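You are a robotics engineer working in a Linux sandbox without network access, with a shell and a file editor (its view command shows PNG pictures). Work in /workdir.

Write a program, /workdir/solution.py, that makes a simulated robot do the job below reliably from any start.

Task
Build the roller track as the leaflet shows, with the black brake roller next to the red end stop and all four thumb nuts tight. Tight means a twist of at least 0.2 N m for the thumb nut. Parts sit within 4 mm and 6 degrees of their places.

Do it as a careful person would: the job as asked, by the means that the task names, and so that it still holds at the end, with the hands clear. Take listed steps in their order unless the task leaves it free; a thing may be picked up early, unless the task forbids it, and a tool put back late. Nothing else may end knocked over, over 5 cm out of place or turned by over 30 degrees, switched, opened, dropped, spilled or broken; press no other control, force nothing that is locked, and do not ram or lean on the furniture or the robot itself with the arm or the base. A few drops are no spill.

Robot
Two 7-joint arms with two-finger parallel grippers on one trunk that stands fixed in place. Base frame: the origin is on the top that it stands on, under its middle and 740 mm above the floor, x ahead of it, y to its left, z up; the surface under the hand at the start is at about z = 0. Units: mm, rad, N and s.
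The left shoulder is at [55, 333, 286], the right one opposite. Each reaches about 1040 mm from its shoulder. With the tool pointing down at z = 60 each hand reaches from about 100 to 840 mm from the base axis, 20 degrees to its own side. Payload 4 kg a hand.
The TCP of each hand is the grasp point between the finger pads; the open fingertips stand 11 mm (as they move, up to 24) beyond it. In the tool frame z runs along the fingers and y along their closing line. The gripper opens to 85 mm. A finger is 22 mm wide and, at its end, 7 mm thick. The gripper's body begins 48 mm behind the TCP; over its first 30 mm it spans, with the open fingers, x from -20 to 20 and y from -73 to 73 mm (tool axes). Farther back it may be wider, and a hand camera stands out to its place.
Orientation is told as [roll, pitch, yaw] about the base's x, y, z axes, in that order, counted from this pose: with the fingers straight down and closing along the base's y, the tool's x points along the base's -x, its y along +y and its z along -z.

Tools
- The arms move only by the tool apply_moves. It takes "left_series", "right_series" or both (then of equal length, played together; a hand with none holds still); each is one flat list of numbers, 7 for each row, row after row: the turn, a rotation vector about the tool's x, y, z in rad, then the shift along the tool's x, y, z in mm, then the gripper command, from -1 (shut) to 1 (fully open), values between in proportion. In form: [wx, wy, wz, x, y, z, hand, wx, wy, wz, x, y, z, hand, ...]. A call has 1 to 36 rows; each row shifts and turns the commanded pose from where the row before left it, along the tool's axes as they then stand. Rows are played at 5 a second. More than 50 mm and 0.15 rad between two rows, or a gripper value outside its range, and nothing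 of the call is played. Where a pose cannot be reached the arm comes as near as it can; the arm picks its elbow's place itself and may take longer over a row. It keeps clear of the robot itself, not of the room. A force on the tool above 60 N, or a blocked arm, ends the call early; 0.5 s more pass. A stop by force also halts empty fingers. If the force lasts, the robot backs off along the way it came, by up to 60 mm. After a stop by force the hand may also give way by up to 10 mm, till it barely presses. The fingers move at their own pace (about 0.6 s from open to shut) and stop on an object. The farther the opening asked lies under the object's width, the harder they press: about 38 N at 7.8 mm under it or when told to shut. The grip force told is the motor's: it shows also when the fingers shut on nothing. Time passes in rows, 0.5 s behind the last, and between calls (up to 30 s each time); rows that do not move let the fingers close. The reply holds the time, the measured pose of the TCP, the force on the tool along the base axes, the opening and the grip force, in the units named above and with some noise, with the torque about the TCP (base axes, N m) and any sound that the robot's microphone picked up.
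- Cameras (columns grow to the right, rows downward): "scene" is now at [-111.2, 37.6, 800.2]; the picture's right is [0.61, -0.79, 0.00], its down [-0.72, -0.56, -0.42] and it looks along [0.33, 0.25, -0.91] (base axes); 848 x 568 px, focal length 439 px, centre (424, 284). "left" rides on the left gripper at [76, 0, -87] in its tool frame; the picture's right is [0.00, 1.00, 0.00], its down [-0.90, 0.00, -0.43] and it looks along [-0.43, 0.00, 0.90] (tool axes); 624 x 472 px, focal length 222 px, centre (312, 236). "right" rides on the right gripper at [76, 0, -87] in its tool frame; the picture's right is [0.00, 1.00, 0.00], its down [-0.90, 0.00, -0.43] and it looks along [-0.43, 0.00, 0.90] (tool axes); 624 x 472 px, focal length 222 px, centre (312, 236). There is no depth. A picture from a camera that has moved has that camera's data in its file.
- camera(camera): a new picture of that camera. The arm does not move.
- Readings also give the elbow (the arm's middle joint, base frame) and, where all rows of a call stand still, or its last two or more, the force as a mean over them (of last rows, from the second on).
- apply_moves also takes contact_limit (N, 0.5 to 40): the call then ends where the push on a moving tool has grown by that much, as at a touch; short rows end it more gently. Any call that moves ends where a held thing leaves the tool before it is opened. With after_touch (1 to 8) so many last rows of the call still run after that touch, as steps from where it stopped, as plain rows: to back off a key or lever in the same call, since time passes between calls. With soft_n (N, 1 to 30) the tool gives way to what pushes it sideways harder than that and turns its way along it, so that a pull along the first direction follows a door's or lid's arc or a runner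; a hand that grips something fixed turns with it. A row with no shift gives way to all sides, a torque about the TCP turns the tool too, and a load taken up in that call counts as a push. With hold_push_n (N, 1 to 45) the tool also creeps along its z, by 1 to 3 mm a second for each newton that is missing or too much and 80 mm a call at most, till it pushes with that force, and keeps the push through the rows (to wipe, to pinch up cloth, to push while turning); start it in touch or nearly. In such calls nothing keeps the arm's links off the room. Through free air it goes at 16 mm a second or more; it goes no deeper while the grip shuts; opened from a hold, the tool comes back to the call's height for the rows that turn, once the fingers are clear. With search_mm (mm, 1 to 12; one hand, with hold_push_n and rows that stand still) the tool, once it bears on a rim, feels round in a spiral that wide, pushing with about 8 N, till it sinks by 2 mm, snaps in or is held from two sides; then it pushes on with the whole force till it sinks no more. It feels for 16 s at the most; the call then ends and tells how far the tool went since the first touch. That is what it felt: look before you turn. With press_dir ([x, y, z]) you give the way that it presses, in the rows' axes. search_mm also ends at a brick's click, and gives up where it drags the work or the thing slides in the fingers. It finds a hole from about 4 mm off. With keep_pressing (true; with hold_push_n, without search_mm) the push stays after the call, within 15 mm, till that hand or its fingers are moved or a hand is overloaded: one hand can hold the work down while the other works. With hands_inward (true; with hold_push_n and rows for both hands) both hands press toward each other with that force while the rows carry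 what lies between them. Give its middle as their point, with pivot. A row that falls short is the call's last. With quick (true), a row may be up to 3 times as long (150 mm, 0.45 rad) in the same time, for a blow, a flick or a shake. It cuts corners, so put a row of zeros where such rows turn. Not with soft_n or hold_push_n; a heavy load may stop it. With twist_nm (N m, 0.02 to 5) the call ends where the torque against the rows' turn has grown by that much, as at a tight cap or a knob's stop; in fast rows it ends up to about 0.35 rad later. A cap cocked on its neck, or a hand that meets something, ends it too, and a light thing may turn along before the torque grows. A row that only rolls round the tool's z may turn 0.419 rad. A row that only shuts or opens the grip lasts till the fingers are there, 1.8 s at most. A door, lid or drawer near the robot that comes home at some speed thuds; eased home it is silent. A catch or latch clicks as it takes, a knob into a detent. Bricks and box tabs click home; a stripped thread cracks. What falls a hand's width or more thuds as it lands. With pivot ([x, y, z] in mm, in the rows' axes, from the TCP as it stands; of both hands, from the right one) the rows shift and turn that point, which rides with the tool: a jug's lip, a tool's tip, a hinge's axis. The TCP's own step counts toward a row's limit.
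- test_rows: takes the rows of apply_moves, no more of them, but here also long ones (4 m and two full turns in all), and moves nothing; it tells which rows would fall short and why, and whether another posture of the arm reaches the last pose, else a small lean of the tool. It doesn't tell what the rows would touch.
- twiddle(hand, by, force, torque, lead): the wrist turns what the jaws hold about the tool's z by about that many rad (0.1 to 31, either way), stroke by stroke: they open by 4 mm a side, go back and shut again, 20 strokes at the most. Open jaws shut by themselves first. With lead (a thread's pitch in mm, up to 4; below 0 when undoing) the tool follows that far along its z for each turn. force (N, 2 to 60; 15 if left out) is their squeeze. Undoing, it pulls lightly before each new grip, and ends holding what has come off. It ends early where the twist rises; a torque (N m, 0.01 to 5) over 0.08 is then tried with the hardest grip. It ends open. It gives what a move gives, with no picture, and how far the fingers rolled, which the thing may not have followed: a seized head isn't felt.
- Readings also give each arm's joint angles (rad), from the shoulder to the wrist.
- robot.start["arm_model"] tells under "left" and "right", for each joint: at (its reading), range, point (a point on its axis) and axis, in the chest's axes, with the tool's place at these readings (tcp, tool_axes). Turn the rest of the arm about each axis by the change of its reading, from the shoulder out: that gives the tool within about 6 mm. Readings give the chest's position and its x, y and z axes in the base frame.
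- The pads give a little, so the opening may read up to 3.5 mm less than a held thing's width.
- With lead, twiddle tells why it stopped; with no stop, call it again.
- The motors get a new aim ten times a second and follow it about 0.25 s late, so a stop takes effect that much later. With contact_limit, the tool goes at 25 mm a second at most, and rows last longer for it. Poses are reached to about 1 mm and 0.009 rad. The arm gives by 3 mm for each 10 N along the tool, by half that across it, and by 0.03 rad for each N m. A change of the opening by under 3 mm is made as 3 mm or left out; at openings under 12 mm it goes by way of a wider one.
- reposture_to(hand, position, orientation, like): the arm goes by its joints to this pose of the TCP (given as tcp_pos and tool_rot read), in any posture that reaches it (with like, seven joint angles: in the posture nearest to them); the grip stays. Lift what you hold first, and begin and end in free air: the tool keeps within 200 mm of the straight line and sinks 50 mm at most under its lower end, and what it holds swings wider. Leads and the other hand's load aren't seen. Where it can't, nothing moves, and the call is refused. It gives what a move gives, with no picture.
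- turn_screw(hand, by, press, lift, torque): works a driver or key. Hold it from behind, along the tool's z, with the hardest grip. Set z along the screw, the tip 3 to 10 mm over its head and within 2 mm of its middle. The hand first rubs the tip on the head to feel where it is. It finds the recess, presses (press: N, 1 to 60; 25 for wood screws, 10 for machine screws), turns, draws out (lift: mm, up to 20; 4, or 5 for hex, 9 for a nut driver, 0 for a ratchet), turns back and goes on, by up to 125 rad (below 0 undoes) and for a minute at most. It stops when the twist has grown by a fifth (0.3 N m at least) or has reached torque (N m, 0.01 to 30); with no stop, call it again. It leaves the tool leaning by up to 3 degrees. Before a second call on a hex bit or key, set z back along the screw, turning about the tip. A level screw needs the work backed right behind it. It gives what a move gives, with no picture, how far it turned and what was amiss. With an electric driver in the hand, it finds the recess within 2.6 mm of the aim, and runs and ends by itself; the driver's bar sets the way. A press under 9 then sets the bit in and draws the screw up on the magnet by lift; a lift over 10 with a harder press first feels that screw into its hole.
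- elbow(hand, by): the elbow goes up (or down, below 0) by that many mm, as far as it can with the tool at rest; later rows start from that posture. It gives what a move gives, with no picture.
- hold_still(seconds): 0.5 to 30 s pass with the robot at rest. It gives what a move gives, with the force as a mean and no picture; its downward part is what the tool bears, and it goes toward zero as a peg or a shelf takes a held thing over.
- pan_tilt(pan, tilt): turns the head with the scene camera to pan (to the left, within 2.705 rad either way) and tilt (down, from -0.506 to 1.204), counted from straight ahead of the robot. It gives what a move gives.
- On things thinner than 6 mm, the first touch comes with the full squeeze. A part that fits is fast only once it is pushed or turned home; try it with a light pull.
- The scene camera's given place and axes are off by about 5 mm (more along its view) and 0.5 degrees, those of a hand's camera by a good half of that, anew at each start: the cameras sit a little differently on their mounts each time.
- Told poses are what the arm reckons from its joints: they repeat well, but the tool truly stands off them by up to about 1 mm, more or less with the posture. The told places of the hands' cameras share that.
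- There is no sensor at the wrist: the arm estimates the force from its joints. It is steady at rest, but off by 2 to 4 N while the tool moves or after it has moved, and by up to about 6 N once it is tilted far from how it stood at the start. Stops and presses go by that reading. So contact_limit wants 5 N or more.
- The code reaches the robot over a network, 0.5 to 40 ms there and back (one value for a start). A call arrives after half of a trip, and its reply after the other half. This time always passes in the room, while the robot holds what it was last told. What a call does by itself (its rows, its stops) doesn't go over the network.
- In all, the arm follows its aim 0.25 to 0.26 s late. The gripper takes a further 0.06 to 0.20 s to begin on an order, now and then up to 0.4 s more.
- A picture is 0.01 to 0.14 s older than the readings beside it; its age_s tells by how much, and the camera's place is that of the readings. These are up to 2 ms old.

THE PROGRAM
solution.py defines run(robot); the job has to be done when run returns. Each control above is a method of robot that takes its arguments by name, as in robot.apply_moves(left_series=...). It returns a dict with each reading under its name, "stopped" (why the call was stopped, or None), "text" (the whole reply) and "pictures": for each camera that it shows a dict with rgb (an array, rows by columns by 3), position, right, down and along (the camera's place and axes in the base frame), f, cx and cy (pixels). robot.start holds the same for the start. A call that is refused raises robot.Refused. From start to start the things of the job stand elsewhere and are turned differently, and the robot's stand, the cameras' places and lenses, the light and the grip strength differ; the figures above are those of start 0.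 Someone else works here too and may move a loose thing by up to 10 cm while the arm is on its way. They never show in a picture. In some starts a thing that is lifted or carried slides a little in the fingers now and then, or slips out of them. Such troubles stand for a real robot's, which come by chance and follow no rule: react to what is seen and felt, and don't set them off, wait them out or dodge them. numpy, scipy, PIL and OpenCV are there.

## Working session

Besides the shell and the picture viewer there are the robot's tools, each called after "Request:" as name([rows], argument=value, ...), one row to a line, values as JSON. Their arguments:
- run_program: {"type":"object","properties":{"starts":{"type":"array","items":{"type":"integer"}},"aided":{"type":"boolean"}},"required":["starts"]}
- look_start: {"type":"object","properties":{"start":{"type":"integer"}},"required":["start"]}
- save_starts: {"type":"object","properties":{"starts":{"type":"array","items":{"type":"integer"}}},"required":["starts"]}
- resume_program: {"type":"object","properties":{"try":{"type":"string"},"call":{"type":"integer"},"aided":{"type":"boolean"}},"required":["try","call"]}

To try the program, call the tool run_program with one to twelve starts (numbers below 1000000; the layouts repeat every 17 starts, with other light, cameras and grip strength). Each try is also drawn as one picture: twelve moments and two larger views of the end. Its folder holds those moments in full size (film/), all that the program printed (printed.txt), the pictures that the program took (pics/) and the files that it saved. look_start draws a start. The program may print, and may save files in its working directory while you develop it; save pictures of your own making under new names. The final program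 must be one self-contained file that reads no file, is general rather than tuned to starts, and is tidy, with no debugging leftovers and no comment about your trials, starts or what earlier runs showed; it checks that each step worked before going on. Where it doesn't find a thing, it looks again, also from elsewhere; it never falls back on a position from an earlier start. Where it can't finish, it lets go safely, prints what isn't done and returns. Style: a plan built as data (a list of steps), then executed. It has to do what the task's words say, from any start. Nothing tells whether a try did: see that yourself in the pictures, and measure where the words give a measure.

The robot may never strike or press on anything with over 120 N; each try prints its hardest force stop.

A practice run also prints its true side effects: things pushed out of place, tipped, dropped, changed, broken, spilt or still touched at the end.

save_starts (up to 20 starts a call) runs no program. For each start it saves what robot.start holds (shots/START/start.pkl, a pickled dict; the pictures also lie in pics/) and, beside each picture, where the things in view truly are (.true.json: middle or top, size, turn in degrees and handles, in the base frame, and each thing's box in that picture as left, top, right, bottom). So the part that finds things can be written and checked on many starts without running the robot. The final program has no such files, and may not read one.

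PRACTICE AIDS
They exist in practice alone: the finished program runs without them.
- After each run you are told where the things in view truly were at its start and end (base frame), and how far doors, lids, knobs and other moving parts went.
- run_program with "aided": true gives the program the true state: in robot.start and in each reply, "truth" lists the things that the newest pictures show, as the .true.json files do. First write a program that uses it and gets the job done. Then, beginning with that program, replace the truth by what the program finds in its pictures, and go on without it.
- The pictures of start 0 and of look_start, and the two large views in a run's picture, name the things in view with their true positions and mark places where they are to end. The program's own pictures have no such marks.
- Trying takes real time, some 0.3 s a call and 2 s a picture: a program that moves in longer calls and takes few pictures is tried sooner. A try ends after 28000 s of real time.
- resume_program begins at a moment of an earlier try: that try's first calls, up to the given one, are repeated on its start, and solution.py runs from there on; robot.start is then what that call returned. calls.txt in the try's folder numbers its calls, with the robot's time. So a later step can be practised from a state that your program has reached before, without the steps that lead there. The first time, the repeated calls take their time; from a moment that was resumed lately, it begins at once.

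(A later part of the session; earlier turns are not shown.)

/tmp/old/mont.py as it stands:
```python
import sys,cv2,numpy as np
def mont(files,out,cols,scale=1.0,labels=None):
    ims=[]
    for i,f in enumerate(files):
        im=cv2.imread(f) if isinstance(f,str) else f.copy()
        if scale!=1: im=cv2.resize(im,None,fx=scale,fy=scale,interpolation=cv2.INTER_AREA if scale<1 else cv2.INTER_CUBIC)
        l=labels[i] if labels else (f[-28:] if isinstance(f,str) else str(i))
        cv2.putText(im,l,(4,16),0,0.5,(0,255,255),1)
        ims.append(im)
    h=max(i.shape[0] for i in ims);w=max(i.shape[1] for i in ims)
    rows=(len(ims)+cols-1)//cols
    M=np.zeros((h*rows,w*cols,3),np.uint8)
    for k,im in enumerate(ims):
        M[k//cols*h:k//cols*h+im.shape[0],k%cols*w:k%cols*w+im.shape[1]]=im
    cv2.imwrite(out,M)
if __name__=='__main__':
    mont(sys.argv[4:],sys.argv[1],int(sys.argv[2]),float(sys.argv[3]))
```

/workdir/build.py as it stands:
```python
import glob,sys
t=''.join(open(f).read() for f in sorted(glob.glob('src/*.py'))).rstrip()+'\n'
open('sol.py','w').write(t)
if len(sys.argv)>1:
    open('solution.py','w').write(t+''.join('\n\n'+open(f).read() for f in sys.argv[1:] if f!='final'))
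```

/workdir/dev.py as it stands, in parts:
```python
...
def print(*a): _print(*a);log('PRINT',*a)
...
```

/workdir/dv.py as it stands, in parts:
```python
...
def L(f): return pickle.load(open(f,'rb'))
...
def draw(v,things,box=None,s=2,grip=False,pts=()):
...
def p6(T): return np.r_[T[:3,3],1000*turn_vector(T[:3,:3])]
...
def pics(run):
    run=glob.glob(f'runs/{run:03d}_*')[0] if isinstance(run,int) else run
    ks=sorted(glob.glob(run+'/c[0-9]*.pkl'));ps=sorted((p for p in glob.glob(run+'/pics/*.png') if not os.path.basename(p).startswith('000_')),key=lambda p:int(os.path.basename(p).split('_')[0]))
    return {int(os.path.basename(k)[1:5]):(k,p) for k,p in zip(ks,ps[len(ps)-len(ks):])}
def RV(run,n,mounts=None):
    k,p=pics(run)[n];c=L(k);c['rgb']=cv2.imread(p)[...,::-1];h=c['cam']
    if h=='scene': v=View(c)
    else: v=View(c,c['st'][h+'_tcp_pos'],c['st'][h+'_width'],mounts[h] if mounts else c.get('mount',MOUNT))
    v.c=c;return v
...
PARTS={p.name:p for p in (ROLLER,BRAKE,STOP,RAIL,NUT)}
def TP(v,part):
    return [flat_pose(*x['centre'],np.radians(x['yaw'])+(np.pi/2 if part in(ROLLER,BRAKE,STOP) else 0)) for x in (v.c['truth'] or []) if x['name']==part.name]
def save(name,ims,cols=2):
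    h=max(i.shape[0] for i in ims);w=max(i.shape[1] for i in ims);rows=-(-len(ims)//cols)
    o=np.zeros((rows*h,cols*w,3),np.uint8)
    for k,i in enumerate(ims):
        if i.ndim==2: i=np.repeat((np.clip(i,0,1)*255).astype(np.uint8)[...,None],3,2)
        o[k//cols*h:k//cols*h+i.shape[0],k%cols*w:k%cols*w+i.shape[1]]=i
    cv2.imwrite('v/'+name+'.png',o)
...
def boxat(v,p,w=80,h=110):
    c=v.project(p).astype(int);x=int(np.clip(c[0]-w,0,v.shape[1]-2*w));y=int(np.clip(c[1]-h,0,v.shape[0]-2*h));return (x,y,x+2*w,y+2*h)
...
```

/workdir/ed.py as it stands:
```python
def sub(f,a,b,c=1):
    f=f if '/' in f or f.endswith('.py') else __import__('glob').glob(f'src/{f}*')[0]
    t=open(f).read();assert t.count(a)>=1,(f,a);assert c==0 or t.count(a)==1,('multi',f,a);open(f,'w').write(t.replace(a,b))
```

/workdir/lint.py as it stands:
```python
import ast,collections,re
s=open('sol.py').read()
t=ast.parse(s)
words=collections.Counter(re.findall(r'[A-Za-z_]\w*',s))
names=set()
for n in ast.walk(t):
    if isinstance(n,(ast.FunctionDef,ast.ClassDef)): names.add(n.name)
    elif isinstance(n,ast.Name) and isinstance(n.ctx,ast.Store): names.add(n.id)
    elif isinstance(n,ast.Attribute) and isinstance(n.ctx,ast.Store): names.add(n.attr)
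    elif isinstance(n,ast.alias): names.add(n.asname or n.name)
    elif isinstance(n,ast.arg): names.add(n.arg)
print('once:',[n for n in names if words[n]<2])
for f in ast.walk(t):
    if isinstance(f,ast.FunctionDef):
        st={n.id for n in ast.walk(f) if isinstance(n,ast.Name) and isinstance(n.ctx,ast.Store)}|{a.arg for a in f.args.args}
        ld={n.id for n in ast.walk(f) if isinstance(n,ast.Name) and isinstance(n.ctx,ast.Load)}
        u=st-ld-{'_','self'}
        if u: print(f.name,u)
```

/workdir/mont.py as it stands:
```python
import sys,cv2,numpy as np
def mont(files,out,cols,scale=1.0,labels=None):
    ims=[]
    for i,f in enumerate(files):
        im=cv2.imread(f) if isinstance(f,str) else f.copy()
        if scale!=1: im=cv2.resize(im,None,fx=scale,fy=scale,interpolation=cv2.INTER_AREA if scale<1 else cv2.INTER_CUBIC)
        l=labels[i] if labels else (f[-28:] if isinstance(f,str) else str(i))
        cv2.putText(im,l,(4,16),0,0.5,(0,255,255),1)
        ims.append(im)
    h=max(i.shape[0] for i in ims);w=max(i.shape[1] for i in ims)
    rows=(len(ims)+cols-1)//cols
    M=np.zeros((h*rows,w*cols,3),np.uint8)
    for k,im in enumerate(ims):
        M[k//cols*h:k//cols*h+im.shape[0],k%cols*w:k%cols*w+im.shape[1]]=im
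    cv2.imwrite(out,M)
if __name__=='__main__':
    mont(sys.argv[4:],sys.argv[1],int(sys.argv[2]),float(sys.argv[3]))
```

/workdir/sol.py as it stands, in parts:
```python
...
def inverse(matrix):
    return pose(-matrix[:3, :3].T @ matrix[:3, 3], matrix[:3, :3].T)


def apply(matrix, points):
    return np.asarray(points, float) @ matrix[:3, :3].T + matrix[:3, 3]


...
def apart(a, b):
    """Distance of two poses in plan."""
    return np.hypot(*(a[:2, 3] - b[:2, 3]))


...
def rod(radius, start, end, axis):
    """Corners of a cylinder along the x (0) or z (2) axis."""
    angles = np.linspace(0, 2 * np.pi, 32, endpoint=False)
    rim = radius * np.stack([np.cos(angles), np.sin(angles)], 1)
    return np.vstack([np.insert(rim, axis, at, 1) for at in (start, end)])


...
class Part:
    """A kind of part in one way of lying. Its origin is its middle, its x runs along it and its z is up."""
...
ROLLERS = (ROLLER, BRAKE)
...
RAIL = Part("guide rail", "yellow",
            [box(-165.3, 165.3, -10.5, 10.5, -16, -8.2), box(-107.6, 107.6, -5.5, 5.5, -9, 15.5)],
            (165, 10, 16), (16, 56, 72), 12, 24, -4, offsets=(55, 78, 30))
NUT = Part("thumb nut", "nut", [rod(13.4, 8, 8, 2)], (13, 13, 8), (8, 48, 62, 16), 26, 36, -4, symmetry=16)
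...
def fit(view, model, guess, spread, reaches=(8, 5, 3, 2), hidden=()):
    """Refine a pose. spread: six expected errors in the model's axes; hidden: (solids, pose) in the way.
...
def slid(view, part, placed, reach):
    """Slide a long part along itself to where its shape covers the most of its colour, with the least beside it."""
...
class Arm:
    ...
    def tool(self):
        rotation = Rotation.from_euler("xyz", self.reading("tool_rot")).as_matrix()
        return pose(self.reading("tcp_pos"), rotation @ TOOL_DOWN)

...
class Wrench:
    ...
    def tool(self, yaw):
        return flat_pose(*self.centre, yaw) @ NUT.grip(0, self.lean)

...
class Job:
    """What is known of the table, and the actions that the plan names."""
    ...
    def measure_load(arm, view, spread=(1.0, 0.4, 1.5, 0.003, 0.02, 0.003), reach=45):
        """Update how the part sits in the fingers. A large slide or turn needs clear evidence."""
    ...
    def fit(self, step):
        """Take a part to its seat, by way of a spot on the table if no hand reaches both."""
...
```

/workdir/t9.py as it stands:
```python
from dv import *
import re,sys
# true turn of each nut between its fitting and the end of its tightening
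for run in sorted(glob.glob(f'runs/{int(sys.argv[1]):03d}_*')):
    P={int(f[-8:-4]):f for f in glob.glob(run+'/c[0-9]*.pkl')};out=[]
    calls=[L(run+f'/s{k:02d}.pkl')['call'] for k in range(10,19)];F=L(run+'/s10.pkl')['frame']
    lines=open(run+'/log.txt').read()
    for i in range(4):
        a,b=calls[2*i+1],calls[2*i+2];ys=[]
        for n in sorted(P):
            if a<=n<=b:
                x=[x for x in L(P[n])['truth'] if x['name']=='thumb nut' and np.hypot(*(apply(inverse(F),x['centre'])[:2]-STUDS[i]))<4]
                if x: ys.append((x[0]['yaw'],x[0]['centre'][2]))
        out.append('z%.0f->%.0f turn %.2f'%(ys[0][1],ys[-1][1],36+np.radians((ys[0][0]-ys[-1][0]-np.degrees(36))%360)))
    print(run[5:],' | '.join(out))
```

```bash
cd /workdir && rm -rf runs/060_start85 runs/060_start80 runs/060_start81 runs/060_start88; python3 t9.py 60; python3 mock.py 0 5 2>&1 | cut -c1-200; for r in 82 87; do echo "--- $r"; grep -B14 -m2 "PRINT fit.*\(not in its seat\|as it should\|did not get\)" runs/060_start$r/log.txt | grep -v "pic \|find.*  \.$" | cut -c1-200; done
```

```text
060_start82 z62->56 turn 38.61 | z62->56 turn 38.57 | z62->56 turn 38.61 | z62->56 turn 38.61
060_start83 z62->56 turn 38.52 | z62->56 turn 38.48 | z62->56 turn 38.50 | z62->56 turn 38.55
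060_start84 z62->56 turn 38.36 | z62->56 turn 38.36 | z62->56 turn 38.34 | z62->56 turn 38.34
060_start86 z62->56 turn 38.59 | z62->56 turn 38.62 | z62->56 turn 38.61 | z62->56 turn 38.62
060_start87 z62->56 turn 38.73 | z62->56 turn 38.71 | z62->56 turn 38.73 | z62->56 turn 38.71
060_start89 z62->56 turn 38.43 | z62->56 turn 38.43 | z62->56 turn 38.43 | z62->56 turn 38.45
060_start90 z62->56 turn 38.38 | z62->56 turn 38.34 | z62->56 turn 38.38 | z62->56 turn 38.38
060_start91 z62->56 turn 38.45 | z62->56 turn 38.50 | z62->56 turn 38.40 | z62->56 turn 38.48
0 [] ler[65 36 32] top[14  6  4] ail[25 10  8] nut[69 12  8] | rows 735 gap 26 top 116 high 337 2s
5 [] ler[62 34 30] top[15  6  5] ail[35 22 18] nut[58 19 13] | rows 705 gap 16 top 116 high 330 4s
--- 82
   measure_load [ -4.    0.   24.7   0.  -30.1   0. ] change [  4.3  -5.  -30.1]  err [ 3.5  3.  -5. ]
   [317 apply r 14 t=597.9]  [ 373.3 -297.5  116.9] w 26.5 40.9 F [ 0.1 -0.8  0.1] Tz -0.08 q [ 0.9  0.5  1.1 -1.4] 
   measure_load [ -3.7   0.   24.5   0.  -32.8   0. ] change [-0.2  0.2 -2.7]  err [ 1.5  4.5 -4.6]
   seat_in [0. 0. 0. 0. 0. 0.]
   [319 apply r 1 t=599.1]  [ 364.  -317.3   99. ] w 26.5 40.5 F [0.5 0.5 0. ] Tz -0.13 q [ 0.8  0.5  1.  -1.3] 
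   [320 apply r 3 t=600.3]  [ 367.4 -316.2  102.3] w 26.5 40.7 F [ 0.7 -0.5 -1.6] Tz -0.05 q [ 0.8  0.5  1.  -1.3] 
   [321 apply r 3 t=602.1]  [ 366.  -316.4  101.4] w 26.5 40.8 F [-0.3  0.  -0.4] Tz 0.08 q [ 0.8  0.5  1.  -1.3] 
   [322 apply r 4 t=603.8] {'contact_limit': 12} [ 365.  -315.8   88.7] w 26.5 41.0 F [ 0.3 -0.9  1.3] Tz -0.02 q [ 0.8  0.5  1.  -1.3] stopped in row 4 (right hand): the force on the tool changed by 
   [323 apply r 1 t=605.1]  [ 365.9 -316.2   88.8] w 36.5 0.2 F [ 0.3 -0.5 -0.2] Tz 0.08 q [ 0.8  0.5  1.  -1.3] 
   [324 apply r 2 t=606.2]  [ 365.7 -316.4  123.5] w 36.5 0.1 F [-0.4  0.1 -1.5] Tz -0.04 q [ 0.9  0.5  1.1 -1.4] 
   seated fit thumb nut 3 NONE err [16.3 34.3 51. ]
PRINT fit thumb nut 3: the thumb nut is not in its seat
--
   find thumb nut 0.51 FALLEN90 [ 351.9 -348.1   15.    45.     6.2] err [ 0.9 -0.1  4. ] .
   choose  FALLEN90 right -3.16 [ 351.9 -348.1   15.    45.     6.2] lean 0.3 off 5 relay True sweep False
   [460 apply r 28 t=885.5]  [ 354.1 -345.8  109.4] w 40.5 0.1 F [-1.8  0.4 -0.2] Tz -0.03 q [-0.2  0.4 -0.4  0.3] 
   [462 apply r 4 t=887.3]  [ 432.1 -424.3  123.2] w 40.5 0.1 F [-0.1  0.  -0.6] Tz 0.0 q [-0.4  0.5 -0.4  0.6] 
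   [464 apply r 4 t=889.0]  [ 354.2 -346.5  109.2] w 40.5 0.2 F [ 0.3 -0.7 -2.2] Tz 0.1 q [-0.2  0.4 -0.4  0.4] 
   find thumb nut 0.40 [ 350.8 -346.5    8.2   -0.1   -0. ] err [-0.2  1.5 -2.8] .
   choose  right -0.60 [ 350.8 -346.5    8.2 -135.1    0. ] lean -0.0 off 0 relay False sweep False
   [466 apply r 2 t=892.0]  [ 350.7 -346.2   52.4] w 36.5 0.0 F [-0.7 -0.5  0. ] Tz 0.06 q [-0.4  0.5 -0.5  0.2] 
   [467 apply r 5 t=893.7] {'contact_limit': 12} [ 350.9 -346.8   29.1] w 36.5 0.0 F [0.1 0.6 0.1] Tz 0.09 q [-0.3  0.6 -0.4  0.1] 
   [468 apply r 1 t=894.9]  [ 350.8 -346.8   28.8] w 27.5 40.6 F [-0.3  0.6  0.4] Tz 0.09 q [-0.3  0.6 -0.3  0.1] 
PRINT fit thumb nut 4: the thumb nut is not in the fingers as it should be
--- 87
   [122 apply l 3 t=177.7]  [303.9 156.  110.2] w 28.0 0.1 F [-0.3 -0.1  1.2] Tz -0.13 q [ 0.4  0.3 -0.2 -0.8] 
   seat_in [ 1.  -0.1  0.4  0.   0.   1. ]
   seated fit the end stop [-0.5 -0.1 -0.2 -0.1  0.4  0.1] err [-0.2  0.2 -0.3] -0.1
== 8 fit guide rail 1 call 123 t=177.7 cpu=93
   find guide rail 0.88 [339.9   1.4  14.3  -0.1  -0. ] err [-0.1 -1.6 -1.7] -0.1; 0.85 [328.2  51.6  14.5   4.3  -0. ] err [ 0.2 -1.4 -1.5] 0.3 .
   choose  left -2.25 [339.9   1.4  14.3 179.9   0. ] lean -0.0 off -55 relay False sweep False
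   [125 apply l 6 t=181.0]  [395.    1.9 109.9] w 24.0 0.0 F [-1.   0.3  0. ] Tz -0.01 q [ 0.6  0.6 -0.2 -0.9] 
   find guide rail 0.84 [340.    2.6  16.  179.9  -0. ] err [ 0.  -0.4  0. ] -0.1; 0.61 [ 328.    53.2   15.6 -176.1    0. ] err [-0.   0.2 -0.4] -0.1 .
   choose  left -2.21 [340.    2.6  16.  179.9  -0. ] lean -0.0 off -55 relay False sweep False
   [128 apply l 2 t=182.9]  [394.5   3.3  68.7] w 24.0 0.0 F [0.  0.9 2. ] Tz 0.0 q [ 0.7  0.7 -0.2 -0.9] 
   [129 apply l 7 t=185.0] {'contact_limit': 12} [395.1   3.4  36. ] w 24.0 0.1 F [-0.5  1.   2.2] Tz 0.01 q [ 0.7  0.7 -0.2 -0.9] 
   [130 apply l 1 t=186.1]  [395.1   3.4  36.1] w 0.0 35.4 F [-0.5  1.   2.2] Tz 0.0 q [ 0.7  0.7 -0.2 -0.9] 
PRINT fit guide rail 1: the fingers did not get the guide rail
```

```bash
cd /workdir && sed -n '/^== 14/,/PRINT/p' runs/060_start82/log.txt | grep -v "find.*  \.$" | cut -c1-200 | head -30; cat > _t.py <<'EOF'
from dv import *
run='runs/060_start82';P=pics(run);ims=[]
ns=[n for n in sorted(P) if 305<=n<=318];print(ns)
for n in ns:
    v=RV(run,n);tr=TP(v,NUT);t=min(tr,key=lambda t:apart(t,v.tool))
    th=[(NUT.solids,t)]
    if v.c.get('load'): th.append(([rod(5.55,8,8,2)],v.tool@v.c['load'][1]))
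    ims.append(draw(v,th,boxat(v,t[:3,3],60,60),4))
save('n82',ims,3)
EOF
python3 _t.py
```

```text
== 14 fit thumb nut 3 call 307 t=583.3 cpu=104
   find thumb nut 0.61 [ 401.  -558.2    8.     0.     0. ] err [-0.  -0.2 -0. ] .
   choose  right -1.35 [ 401.  -558.2    8.    45.     0. ] lean -0.0 off 0 relay False sweep False
   [309 apply r 16 t=588.0]  [ 398.3 -558.7  106.4] w 36.0 0.1 F [0.1 0.1 0. ] Tz 0.05 q [ 0.1  0.7  1.  -1. ] 
   [310 pic right]
   find thumb nut 0.73 [ 401.4 -558.     8.    -0.    -0. ] err [ 0.4 -0.  -0. ] .
   choose  right -2.00 [ 401.4 -558.     8.    45.    -0. ] lean -0.0 off 0 relay False sweep False
   [312 apply r 2 t=589.6]  [ 398.7 -558.8   48.7] w 36.0 0.1 F [ 0.   0.8 -0.9] Tz 0.09 q [-0.   0.8  0.9 -1. ] 
   [313 apply r 3 t=590.9]  [ 401.6 -557.8   52.7] w 36.0 0.0 F [1.  1.2 0. ] Tz -0.04 q [ 0.   0.8  0.9 -0.9] 
   [314 apply r 5 t=592.5] {'contact_limit': 12} [ 401.3 -557.6   27.4] w 36.0 0.0 F [ 0.4 -0.1  0. ] Tz -0.03 q [-0.   0.8  0.9 -0.9] 
   [315 apply r 1 t=593.8]  [ 401.6 -557.8   27.7] w 26.5 40.5 F [ 0.6 -0.2 -0.1] Tz -0.03 q [-0.   0.8  0.9 -0.9] 
   [316 pic right]
   measure_load [ -4.    0.   24.7   0.  -30.1   0. ] change [  4.3  -5.  -30.1]  err [ 3.5  3.  -5. ]
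   [317 apply r 14 t=597.9]  [ 373.3 -297.5  116.9] w 26.5 40.9 F [ 0.1 -0.8  0.1] Tz -0.08 q [ 0.9  0.5  1.1 -1.4] 
   [318 pic right]
   measure_load [ -3.7   0.   24.5   0.  -32.8   0. ] change [-0.2  0.2 -2.7]  err [ 1.5  4.5 -4.6]
   seat_in [0. 0. 0. 0. 0. 0.]
   [319 apply r 1 t=599.1]  [ 364.  -317.3   99. ] w 26.5 40.5 F [0.5 0.5 0. ] Tz -0.13 q [ 0.8  0.5  1.  -1.3] 
   [320 apply r 3 t=600.3]  [ 367.4 -316.2  102.3] w 26.5 40.7 F [ 0.7 -0.5 -1.6] Tz -0.05 q [ 0.8  0.5  1.  -1.3] 
   [321 apply r 3 t=602.1]  [ 366.  -316.4  101.4] w 26.5 40.8 F [-0.3  0.  -0.4] Tz 0.08 q [ 0.8  0.5  1.  -1.3] 
   [322 apply r 4 t=603.8] {'contact_limit': 12} [ 365.  -315.8   88.7] w 26.5 41.0 F [ 0.3 -0.9  1.3] Tz -0.02 q [ 0.8  0.5  1.  -1.3] stopped in row 4 (right hand): the force on the tool changed by 
   [323 apply r 1 t=605.1]  [ 365.9 -316.2   88.8] w 36.5 0.2 F [ 0.3 -0.5 -0.2] Tz 0.08 q [ 0.8  0.5  1.  -1.3] 
   [324 apply r 2 t=606.2]  [ 365.7 -316.4  123.5] w 36.5 0.1 F [-0.4  0.1 -1.5] Tz -0.04 q [ 0.9  0.5  1.1 -1.4] 
   [325 pic right]
   seated fit thumb nut 3 NONE err [16.3 34.3 51. ]
PRINT fit thumb nut 3: the thumb nut is not in its seat
[307, 310, 316, 318]
```

View /workdir/v/n82.png

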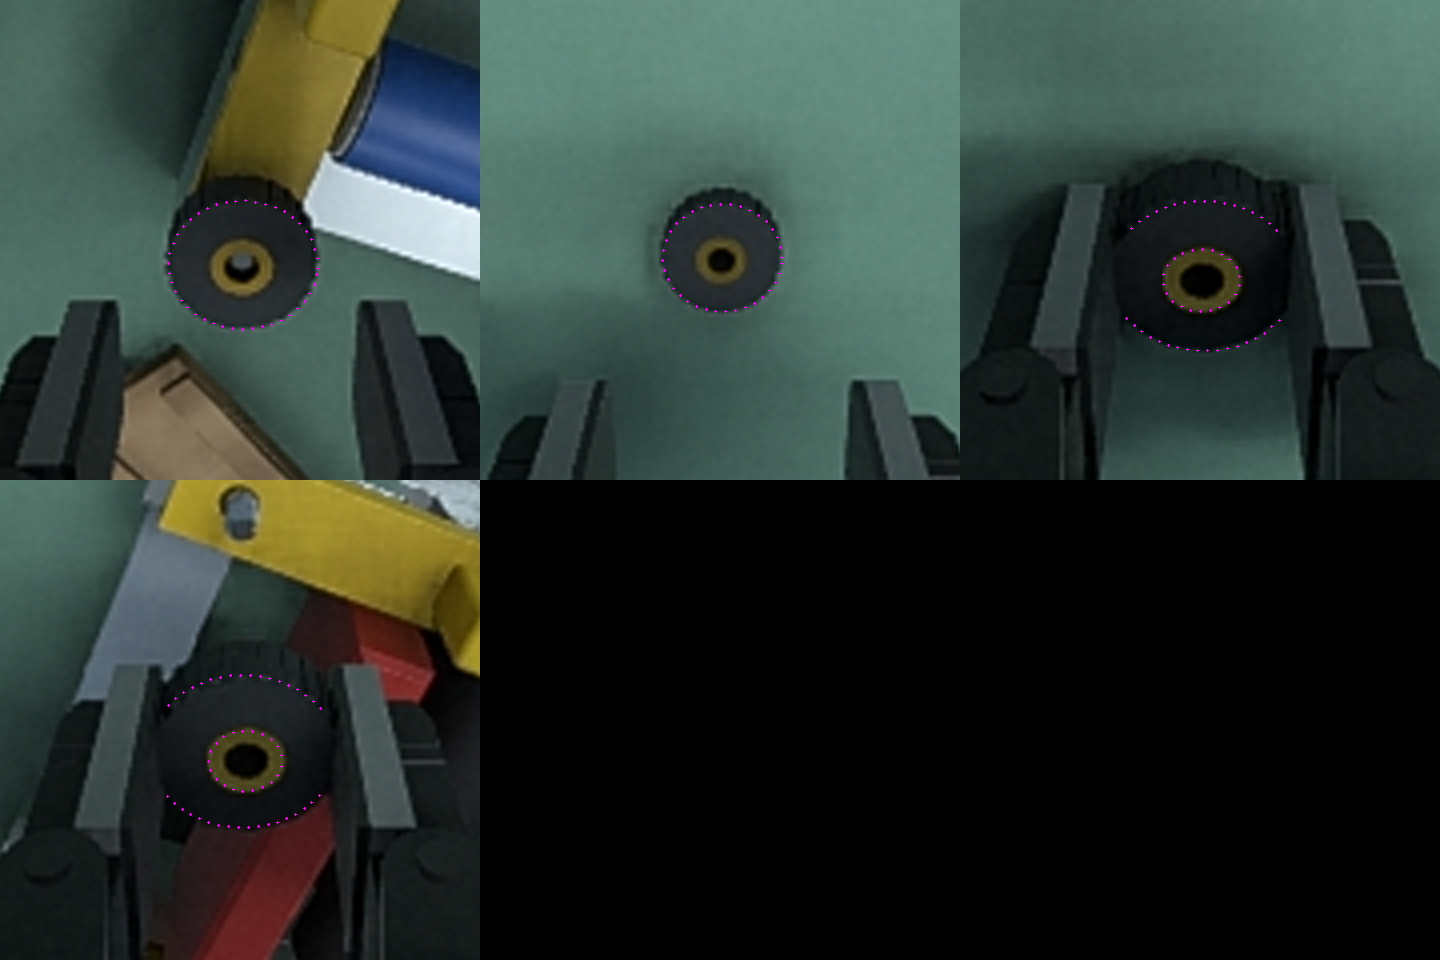

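```bash
cd /workdir && cat > t26.py <<'EOF'
from dv import *
import types,sys
from multiprocessing import Pool
NAME=sys.argv[1];part=PARTS[NAME];KS={'thumb nut':(10,18),'end stop':(7,8),'guide rail':(8,10)}[NAME]
def one(run):
    cv2.setNumThreads(1);out=[]
    a,b=L(run+f'/s{KS[0]:02d}.pkl')['call'],L(run+f'/s{KS[1]:02d}.pkl')['call'];P=pics(run)
    for n in sorted(P):
        if not a<n<=b: continue
        c=L(P[n][0])
        if not c.get('load') or c['load'][0]!=NAME: continue
        v=RV(run,n);ex=v.tool@c['load'][1]
        xs=[x for x in c['truth'] if x['name']==NAME]
        if not xs: continue
        x=min(xs,key=lambda x:np.linalg.norm(x['centre']-ex[:3,3]))
        if abs(x.get('tilt',0))>25: continue
        pick=ex[2,3]<part.levels[0]+4
        arm=types.SimpleNamespace(load=(part,c['load'][1]))
        args=([1.5, 0.4, 0.3, 0.002, 0.004, 0.003], min(part.half[0], 110)) if pick else ()
        sh=fit(v,part.model,ex,args[0] if pick else (1.0, 0.4, 1.5, 0.003, 0.02, 0.003),(5,3,2,2))[1]
        try: Job.measure_load(arm,v,*args);e=apply(inverse(v.tool@arm.load[1]),x['centre'])
        except Trouble: e=[99]*3
        out.append((run[5:],n,pick,sh,*apply(inverse(ex),x['centre'])[[0,2]],e[0],e[2],x.get('tilt',0)))
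    return out
if __name__=='__main__':
    with Pool(2) as p: R=sum(p.map(one,sorted(glob.glob('runs/05[237]_*')+glob.glob('runs/060_*'))),[])
    A=np.array([r[2:] for r in R],float)
    for pick in (1,0):
        B=A[A[:,0]==pick];print('pick' if pick else 'hover',len(B),'share',np.percentile(B[:,1],[0,2,5,25,50]),'err x',np.percentile(abs(B[:,4]),[50,95,100]),'z',np.percentile(abs(B[:,5]),[50,95,100]))
    for r in R:
        if r[3]<.5 or max(abs(r[4]),abs(r[5]))>2.5 or max(abs(r[6]),abs(r[7]))>2: print(r[:3],np.array(r[3:]))
EOF
python3 t26.py "thumb nut"
```

```text
pick 108 share [0.46 0.58 0.67 0.77 0.78] err x [0.53 1.33 4.44] z [0.02 0.26 5.11]
hover 102 share [0.46 0.56 0.59 0.73 0.78] err x [0.59 1.53 4.65] z [0.31 0.87 4.68]
('052_start64', 403, np.False_) [ 0.77 -2.86 -0.54 -2.6   0.32  1.  ]
('052_start65', 177, np.False_) [ 0.78 -2.26  3.27 -2.83  1.56  0.  ]
('053_start73', 339, np.False_) [ 0.49 -1.05 -0.22 -1.05 -0.36  1.  ]
('053_start75', 423, np.True_) [ 0.76 -1.88  0.02 -2.19 -0.01  1.  ]
('057_start1012', 288, np.False_) [ 0.46 -0.16 -0.1  -0.07 -0.37  1.  ]
('060_start82', 316, np.True_) [ 0.46 -0.31  0.01 -4.44  5.11  1.  ]
('060_start82', 318, np.False_) [ 0.79 -4.9   4.9  -4.65  4.68  2.  ]
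```

```bash
cd /workdir && python3 - <<'EOF'
from ed import sub
sub('60','''        if share < (0.75 if part in ROLLERS else 0.5):''','''        if share < part.well_seen:''')
sub('15','''    upright: "Part" = None ''','''    well_seen: float = 0.5   # least share of its outline that shows when it is rightly measured in the fingers
    upright: "Part" = None ''')
sub('15','''ROLLER = Part("track roller", "blue", [rod(13.9, -53.6, 53.6, 0)], (53.6, 14, 14), (20, 32, 48), 28, 33.5, -8)''',
'''ROLLER = Part("track roller", "blue", [rod(13.9, -53.6, 53.6, 0)], (53.6, 14, 14), (20, 32, 48), 28, 33.5, -8,
              well_seen=0.75)''')
sub('15','''NUT = Part("thumb nut", "nut", [rod(13.4, 8, 8, 2)], (13, 13, 8), (8, 48, 62, 16), 26, 36, -4, symmetry=16)''',
'''NUT = Part("thumb nut", "nut", [rod(13.4, 8, 8, 2)], (13, 13, 8), (8, 48, 62, 16), 26, 36, -4,
           symmetry=16, well_seen=0.35)''')
EOF
python3 build.py; python3 t26.py "thumb nut"; python3 t26.py "end stop"; python3 t26.py "guide rail"
```

```text
pick 108 share [0.46 0.58 0.67 0.77 0.78] err x [0.52 1.29 2.19] z [0.02 0.2  0.98]
hover 102 share [0.46 0.56 0.59 0.73 0.78] err x [0.59 1.53 4.65] z [0.31 0.87 4.68]
('052_start64', 403, np.False_) [ 0.77 -2.86 -0.54 -2.6   0.32  1.  ]
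('052_start65', 177, np.False_) [ 0.78 -2.26  3.27 -2.83  1.56  0.  ]
('053_start73', 339, np.False_) [ 0.49 -1.05 -0.22 -1.05 -0.36  1.  ]
('053_start75', 423, np.True_) [ 0.76 -1.88  0.02 -2.19 -0.01  1.  ]
('057_start1012', 288, np.False_) [ 0.46 -0.16 -0.1  -0.07 -0.37  1.  ]
('060_start82', 316, np.True_) [ 0.46 -0.31  0.01 -0.31 -0.02  1.  ]
('060_start82', 318, np.False_) [ 0.79 -4.9   4.9  -4.65  4.68  2.  ]
pick 26 share [0.25 0.43 0.63 0.79 0.83] err x [0.36 0.66 0.89] z [0.23 0.42 0.72]
hover 25 share [0.88 0.88 0.88 0.89 0.9 ] err x [0.42 0.77 0.98] z [0.26 0.85 0.95]
('052_start64', 119, np.True_) [ 0.87 -4.54  0.18 -0.3   0.18  0.  ]
('052_start70', 113, np.False_) [ 0.89  0.33 -6.06  0.6   0.08  1.  ]
('053_start72', 114, np.True_) [ 0.82 -5.63  0.17 -0.42  0.13  0.  ]
('053_start73', 124, np.True_) [  0.25 -18.49   0.03  -0.16  -0.25   0.  ]
('053_start73', 142, np.True_) [ 0.81 -9.28  0.52  0.23 -0.27  0.  ]
('053_start77', 117, np.True_) [ 0.61 -8.29  0.13 -0.08 -0.24  0.  ]
('053_start78', 114, np.False_) [ 0.88 -0.09 -6.33 -0.08  0.28  0.  ]
('060_start84', 114, np.False_) [ 0.9   0.46 -3.54  0.78 -0.17  0.  ]
pick 53 share [0.69 0.82 0.85 0.9  0.92] err x [0.42 0.94 1.11] z [0.25 0.51 0.73]
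hover 51 share [0.6  0.6  0.65 0.81 0.9 ] err x [0.28 0.87 1.43] z [0.38 4.2  5.9 ]
('052_start63', 153, np.False_) [ 0.93 -0.45 -3.7   0.68 -2.96  2.  ]
('053_start73', 160, np.False_) [ 0.91 -0.84 -4.01  0.1  -4.06  3.  ]
('053_start73', 184, np.False_) [  0.65   0.87 -10.38  -0.1   -0.13   4.  ]
('060_start82', 139, np.False_) [ 0.9  -0.85 -4.36 -0.34 -4.66  3.  ]
('060_start83', 135, np.False_) [ 0.72 -0.06 -0.3  -1.    5.9   0.  ]
('060_start87', 236, np.False_) [ 0.6  -1.46 -4.85  0.27 -4.33  4.  ]
```

```bash
cd /workdir && sed -n '/^== 8/,/^== 9/p' runs/060_start83/log.txt | grep -v "find.*  \.$" | cut -c1-200; cat > _t.py <<'EOF'
from dv import *
import types
run='runs/060_start83';v=RV(run,135);ex=v.tool@v.c['load'][1]
arm=types.SimpleNamespace(load=(RAIL,v.c['load'][1]));Job.measure_load(arm,v);P=v.tool@arm.load[1]
print(p6(inverse(ex)@P))
b,s=fit(v,RAIL.model,ex,(1.0, 0.4, 1.5, 0.003, 0.02, 0.003),(5,3,2,2));print(p6(inverse(ex)@b),s,fit(v,RAIL.model,P,[.01]*3+[1e-4]*3,(2,))[1],p6(inverse(ex)@slid(v,RAIL,ex,45)))
save('r83',[draw(v,[(RAIL.solids,ex)],(200,0,420,472),2),draw(v,[(RAIL.solids,P)],(200,0,420,472),2)])
EOF
python3 _t.py
```

```text
== 8 fit guide rail 1 call 125 t=179.7 cpu=96
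   find guide rail 0.82 [ 567.5 -323.9   14.6   44.9   -0. ] err [ 2.5 -1.9 -1.4] -0.1; 0.63 [ 372.1 -397.8   14.6   39.5   -0. ] err [ 2.1 -0.8 -1.4] -0.5 .
   choose  right -2.06 [ 567.5 -323.9   14.6   44.9   -0. ] lean -0.0 off -55 relay False sweep False
   [127 apply r 6 t=183.1]  [ 529.7 -363.1  108. ] w 24.0 0.0 F [-0.2  1.   1.5] Tz -0.07 q [ 0.1  0.6  0.3 -2.1] 
   [128 pic right]
   find guide rail 0.86 [ 565.8 -322.2   16.3   45.1    0. ] err [ 0.8 -0.2  0.3] 0.1; 0.41 [ 370.6 -397.1   15.5   39.6   -0. ] err [ 0.6 -0.1 -0.5] -0.4 .
   choose  right -2.24 [ 565.8 -322.2   16.3   45.1    0. ] lean -0.0 off -55 relay False sweep False
   [130 apply r 2 t=185.0]  [ 528.  -361.4   66.8] w 24.0 0.0 F [ 1.1 -0.1  1.2] Tz 0.01 q [ 0.1  0.7  0.2 -2.1] 
   [131 apply r 6 t=186.9] {'contact_limit': 12} [ 527.4 -361.2   37. ] w 24.0 0.0 F [ 1.4 -0.1  1.1] Tz -0.02 q [ 0.1  0.7  0.2 -2.1] 
   [132 apply r 1 t=188.2]  [ 527.4 -361.2   37.3] w 12.0 33.7 F [2.  0.9 1. ] Tz 0.01 q [ 0.1  0.7  0.2 -2.1] 
   [133 pic right]
   measure_load [-54.4   0.1  20.8  -0.   -0.9  -2.4] change [-0.4 -0.1 -0.9]  err [0.7 0.3 0.3] 0.1
   [134 apply r 18 t=192.7]  [ 377.8 -165.1  121. ] w 12.0 33.6 F [ 1.8 -2.1 -1.2] Tz -0.07 q [ 0.3  0.4 -0.2 -1.4] 
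   [135 pic right]
   measure_load [-55.1   0.9  27.1  -0.4  45.9  -6.5] change [ 0.7 -6.2 46.9]  err [-0.8  0.3 -5.9] 0.4
   seat_in [ 1.  -0.1  0.4  0.   0.   0.1]
   [136 apply r 1 t=194.4]  [ 397.8 -150.1  107.9] w 12.0 33.8 F [ 0.3 -0.2 -0.7] Tz -0.04 q [ 0.3  0.5 -0.2 -1.3] 
   [137 apply r 3 t=195.7]  [ 395.9 -150.4  109.6] w 12.0 33.7 F [ 0.9  0.1 -1.4] Tz -0.01 q [ 0.3  0.5 -0.2 -1.3] 
   [138 apply r 3 t=196.9]  [ 396.5 -150.4  110. ] w 12.0 33.8 F [-0.3  0.4  0.5] Tz 0.01 q [ 0.3  0.5 -0.2 -1.3] 
   [139 apply r 3 t=198.2]  [ 397.1 -150.4  110. ] w 12.0 33.5 F [ 0.1  0.  -1.5] Tz -0.05 q [ 0.3  0.5 -0.2 -1.3] 
   [140 apply r 7 t=200.3] {'contact_limit': 12} [ 396.8 -150.    88.8] w 12.0 34.1 F [ 1.9  0.3 -1.2] Tz -0.02 q [ 0.3  0.5 -0.2 -1.3] stopped in row 7 (right hand): the force on the tool changed by 
   [141 apply r 4 t=201.8] {'hold_push_n': 8, 'press_dir': [0.044984814037660234, 0.00199797400971239, 0.9989856728731668]} [ 397.2 -150.    84.4] w 12.0 33.7 F [ 1.6 -1.9  6.2] Tz -0.05 q [ 0.3  0.5 
   [142 apply r 4 t=208.9] {'hold_push_n': 8, 'press_dir': [0.06096217687101231, 0.001996278822823813, 0.9981380805590021], 'search_mm': 4} [ 393.9 -149.6   77.4] w 12.0 34.0 F [1.6 0.1 0.4] Tz -0.12 
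   [143 apply r 12 t=212.7] {'hold_push_n': 8, 'press_dir': [-0.050977894375032376, 0.013981340211800902, 0.99860191087889]} [ 394.  -149.5   76.9] w 12.0 33.4 F [-0.6  0.   7.2] Tz -0.13 q [ 0.5  0.5
   [144 apply r 1 t=214.2]  [ 393.6 -149.9   76.7] w 24.0 0.0 F [ 1.1 -0.6  0.1] Tz -0.23 q [ 0.5  0.5 -0.1 -1.4] 
   [145 apply r 2 t=215.3]  [ 394.3 -149.2  109.2] w 24.4 0.0 F [ 0.7 -1.   1.5] Tz -0.2 q [ 0.5  0.4 -0.1 -1.4] 
   [146 pic right]
   [147 apply r 4 t=217.1]  [472.9 -72.1 124.8] w 24.4 0.1 F [ 0.8 -1.3  0.2] Tz -0.19 q [ 0.5  0.6 -0.1 -1.4] 
   [148 pic right]
   [149 apply r 4 t=218.9]  [ 394.  -149.8  109.2] w 24.4 0.1 F [0.9 0.  0.9] Tz -0.09 q [ 0.5  0.4 -0.1 -1.4] 
   seat_in [ 1.3 -0.   0.1  0.   0.   0. ]
   seated fit guide rail 1 [ 1.2 -0.8 -0.3  0.  -3.4  0.5] err [ 0.1  0.4 -0.3] 0.0
== 9 fit guide rail 2 call 149 t=218.9 cpu=98
[ 0.67  0.74 -6.25  0.42 46.86  4.1 ]
[ 0.05  0.33 -0.34  0.13  1.3   1.01] 0.7235772357723578 0.8582089552238806 [0. 0. 0. 0. 0. 0.]
```

View /workdir/v/r83.png

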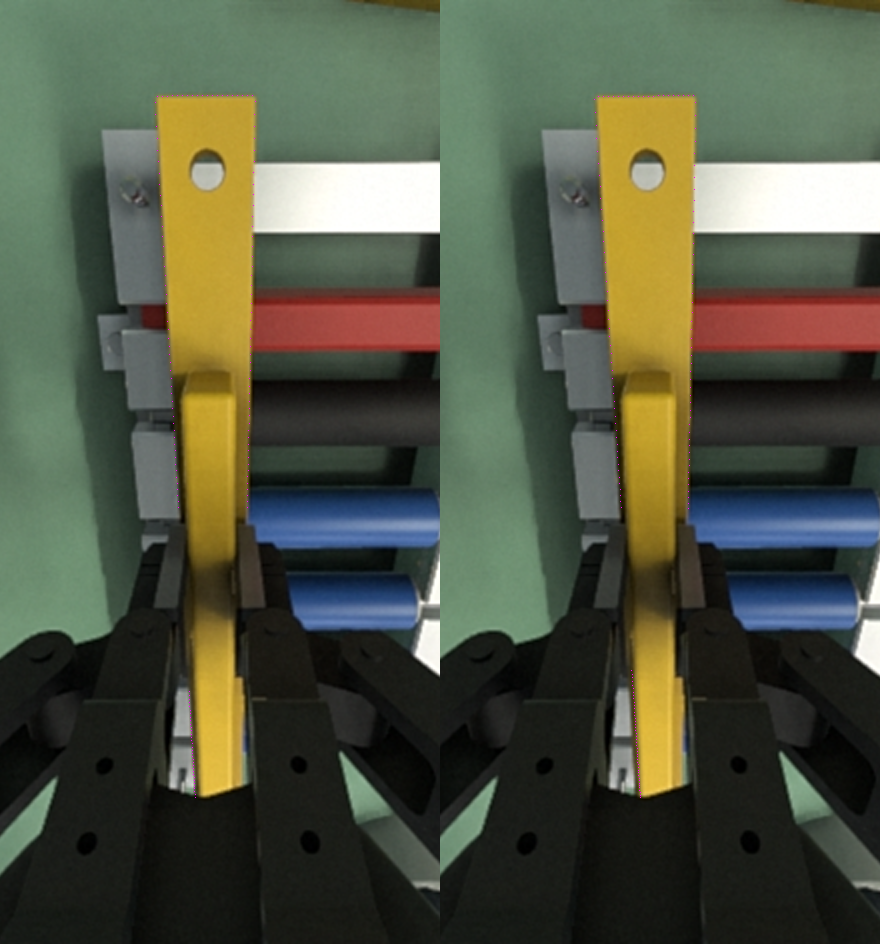

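```bash
cd /workdir && python3 lint.py; awk 'length>120' sol.py; python3 build.py dev.py && rm -rf runs/058_* runs/059_* runs/061_*
```

```text
once: []
```

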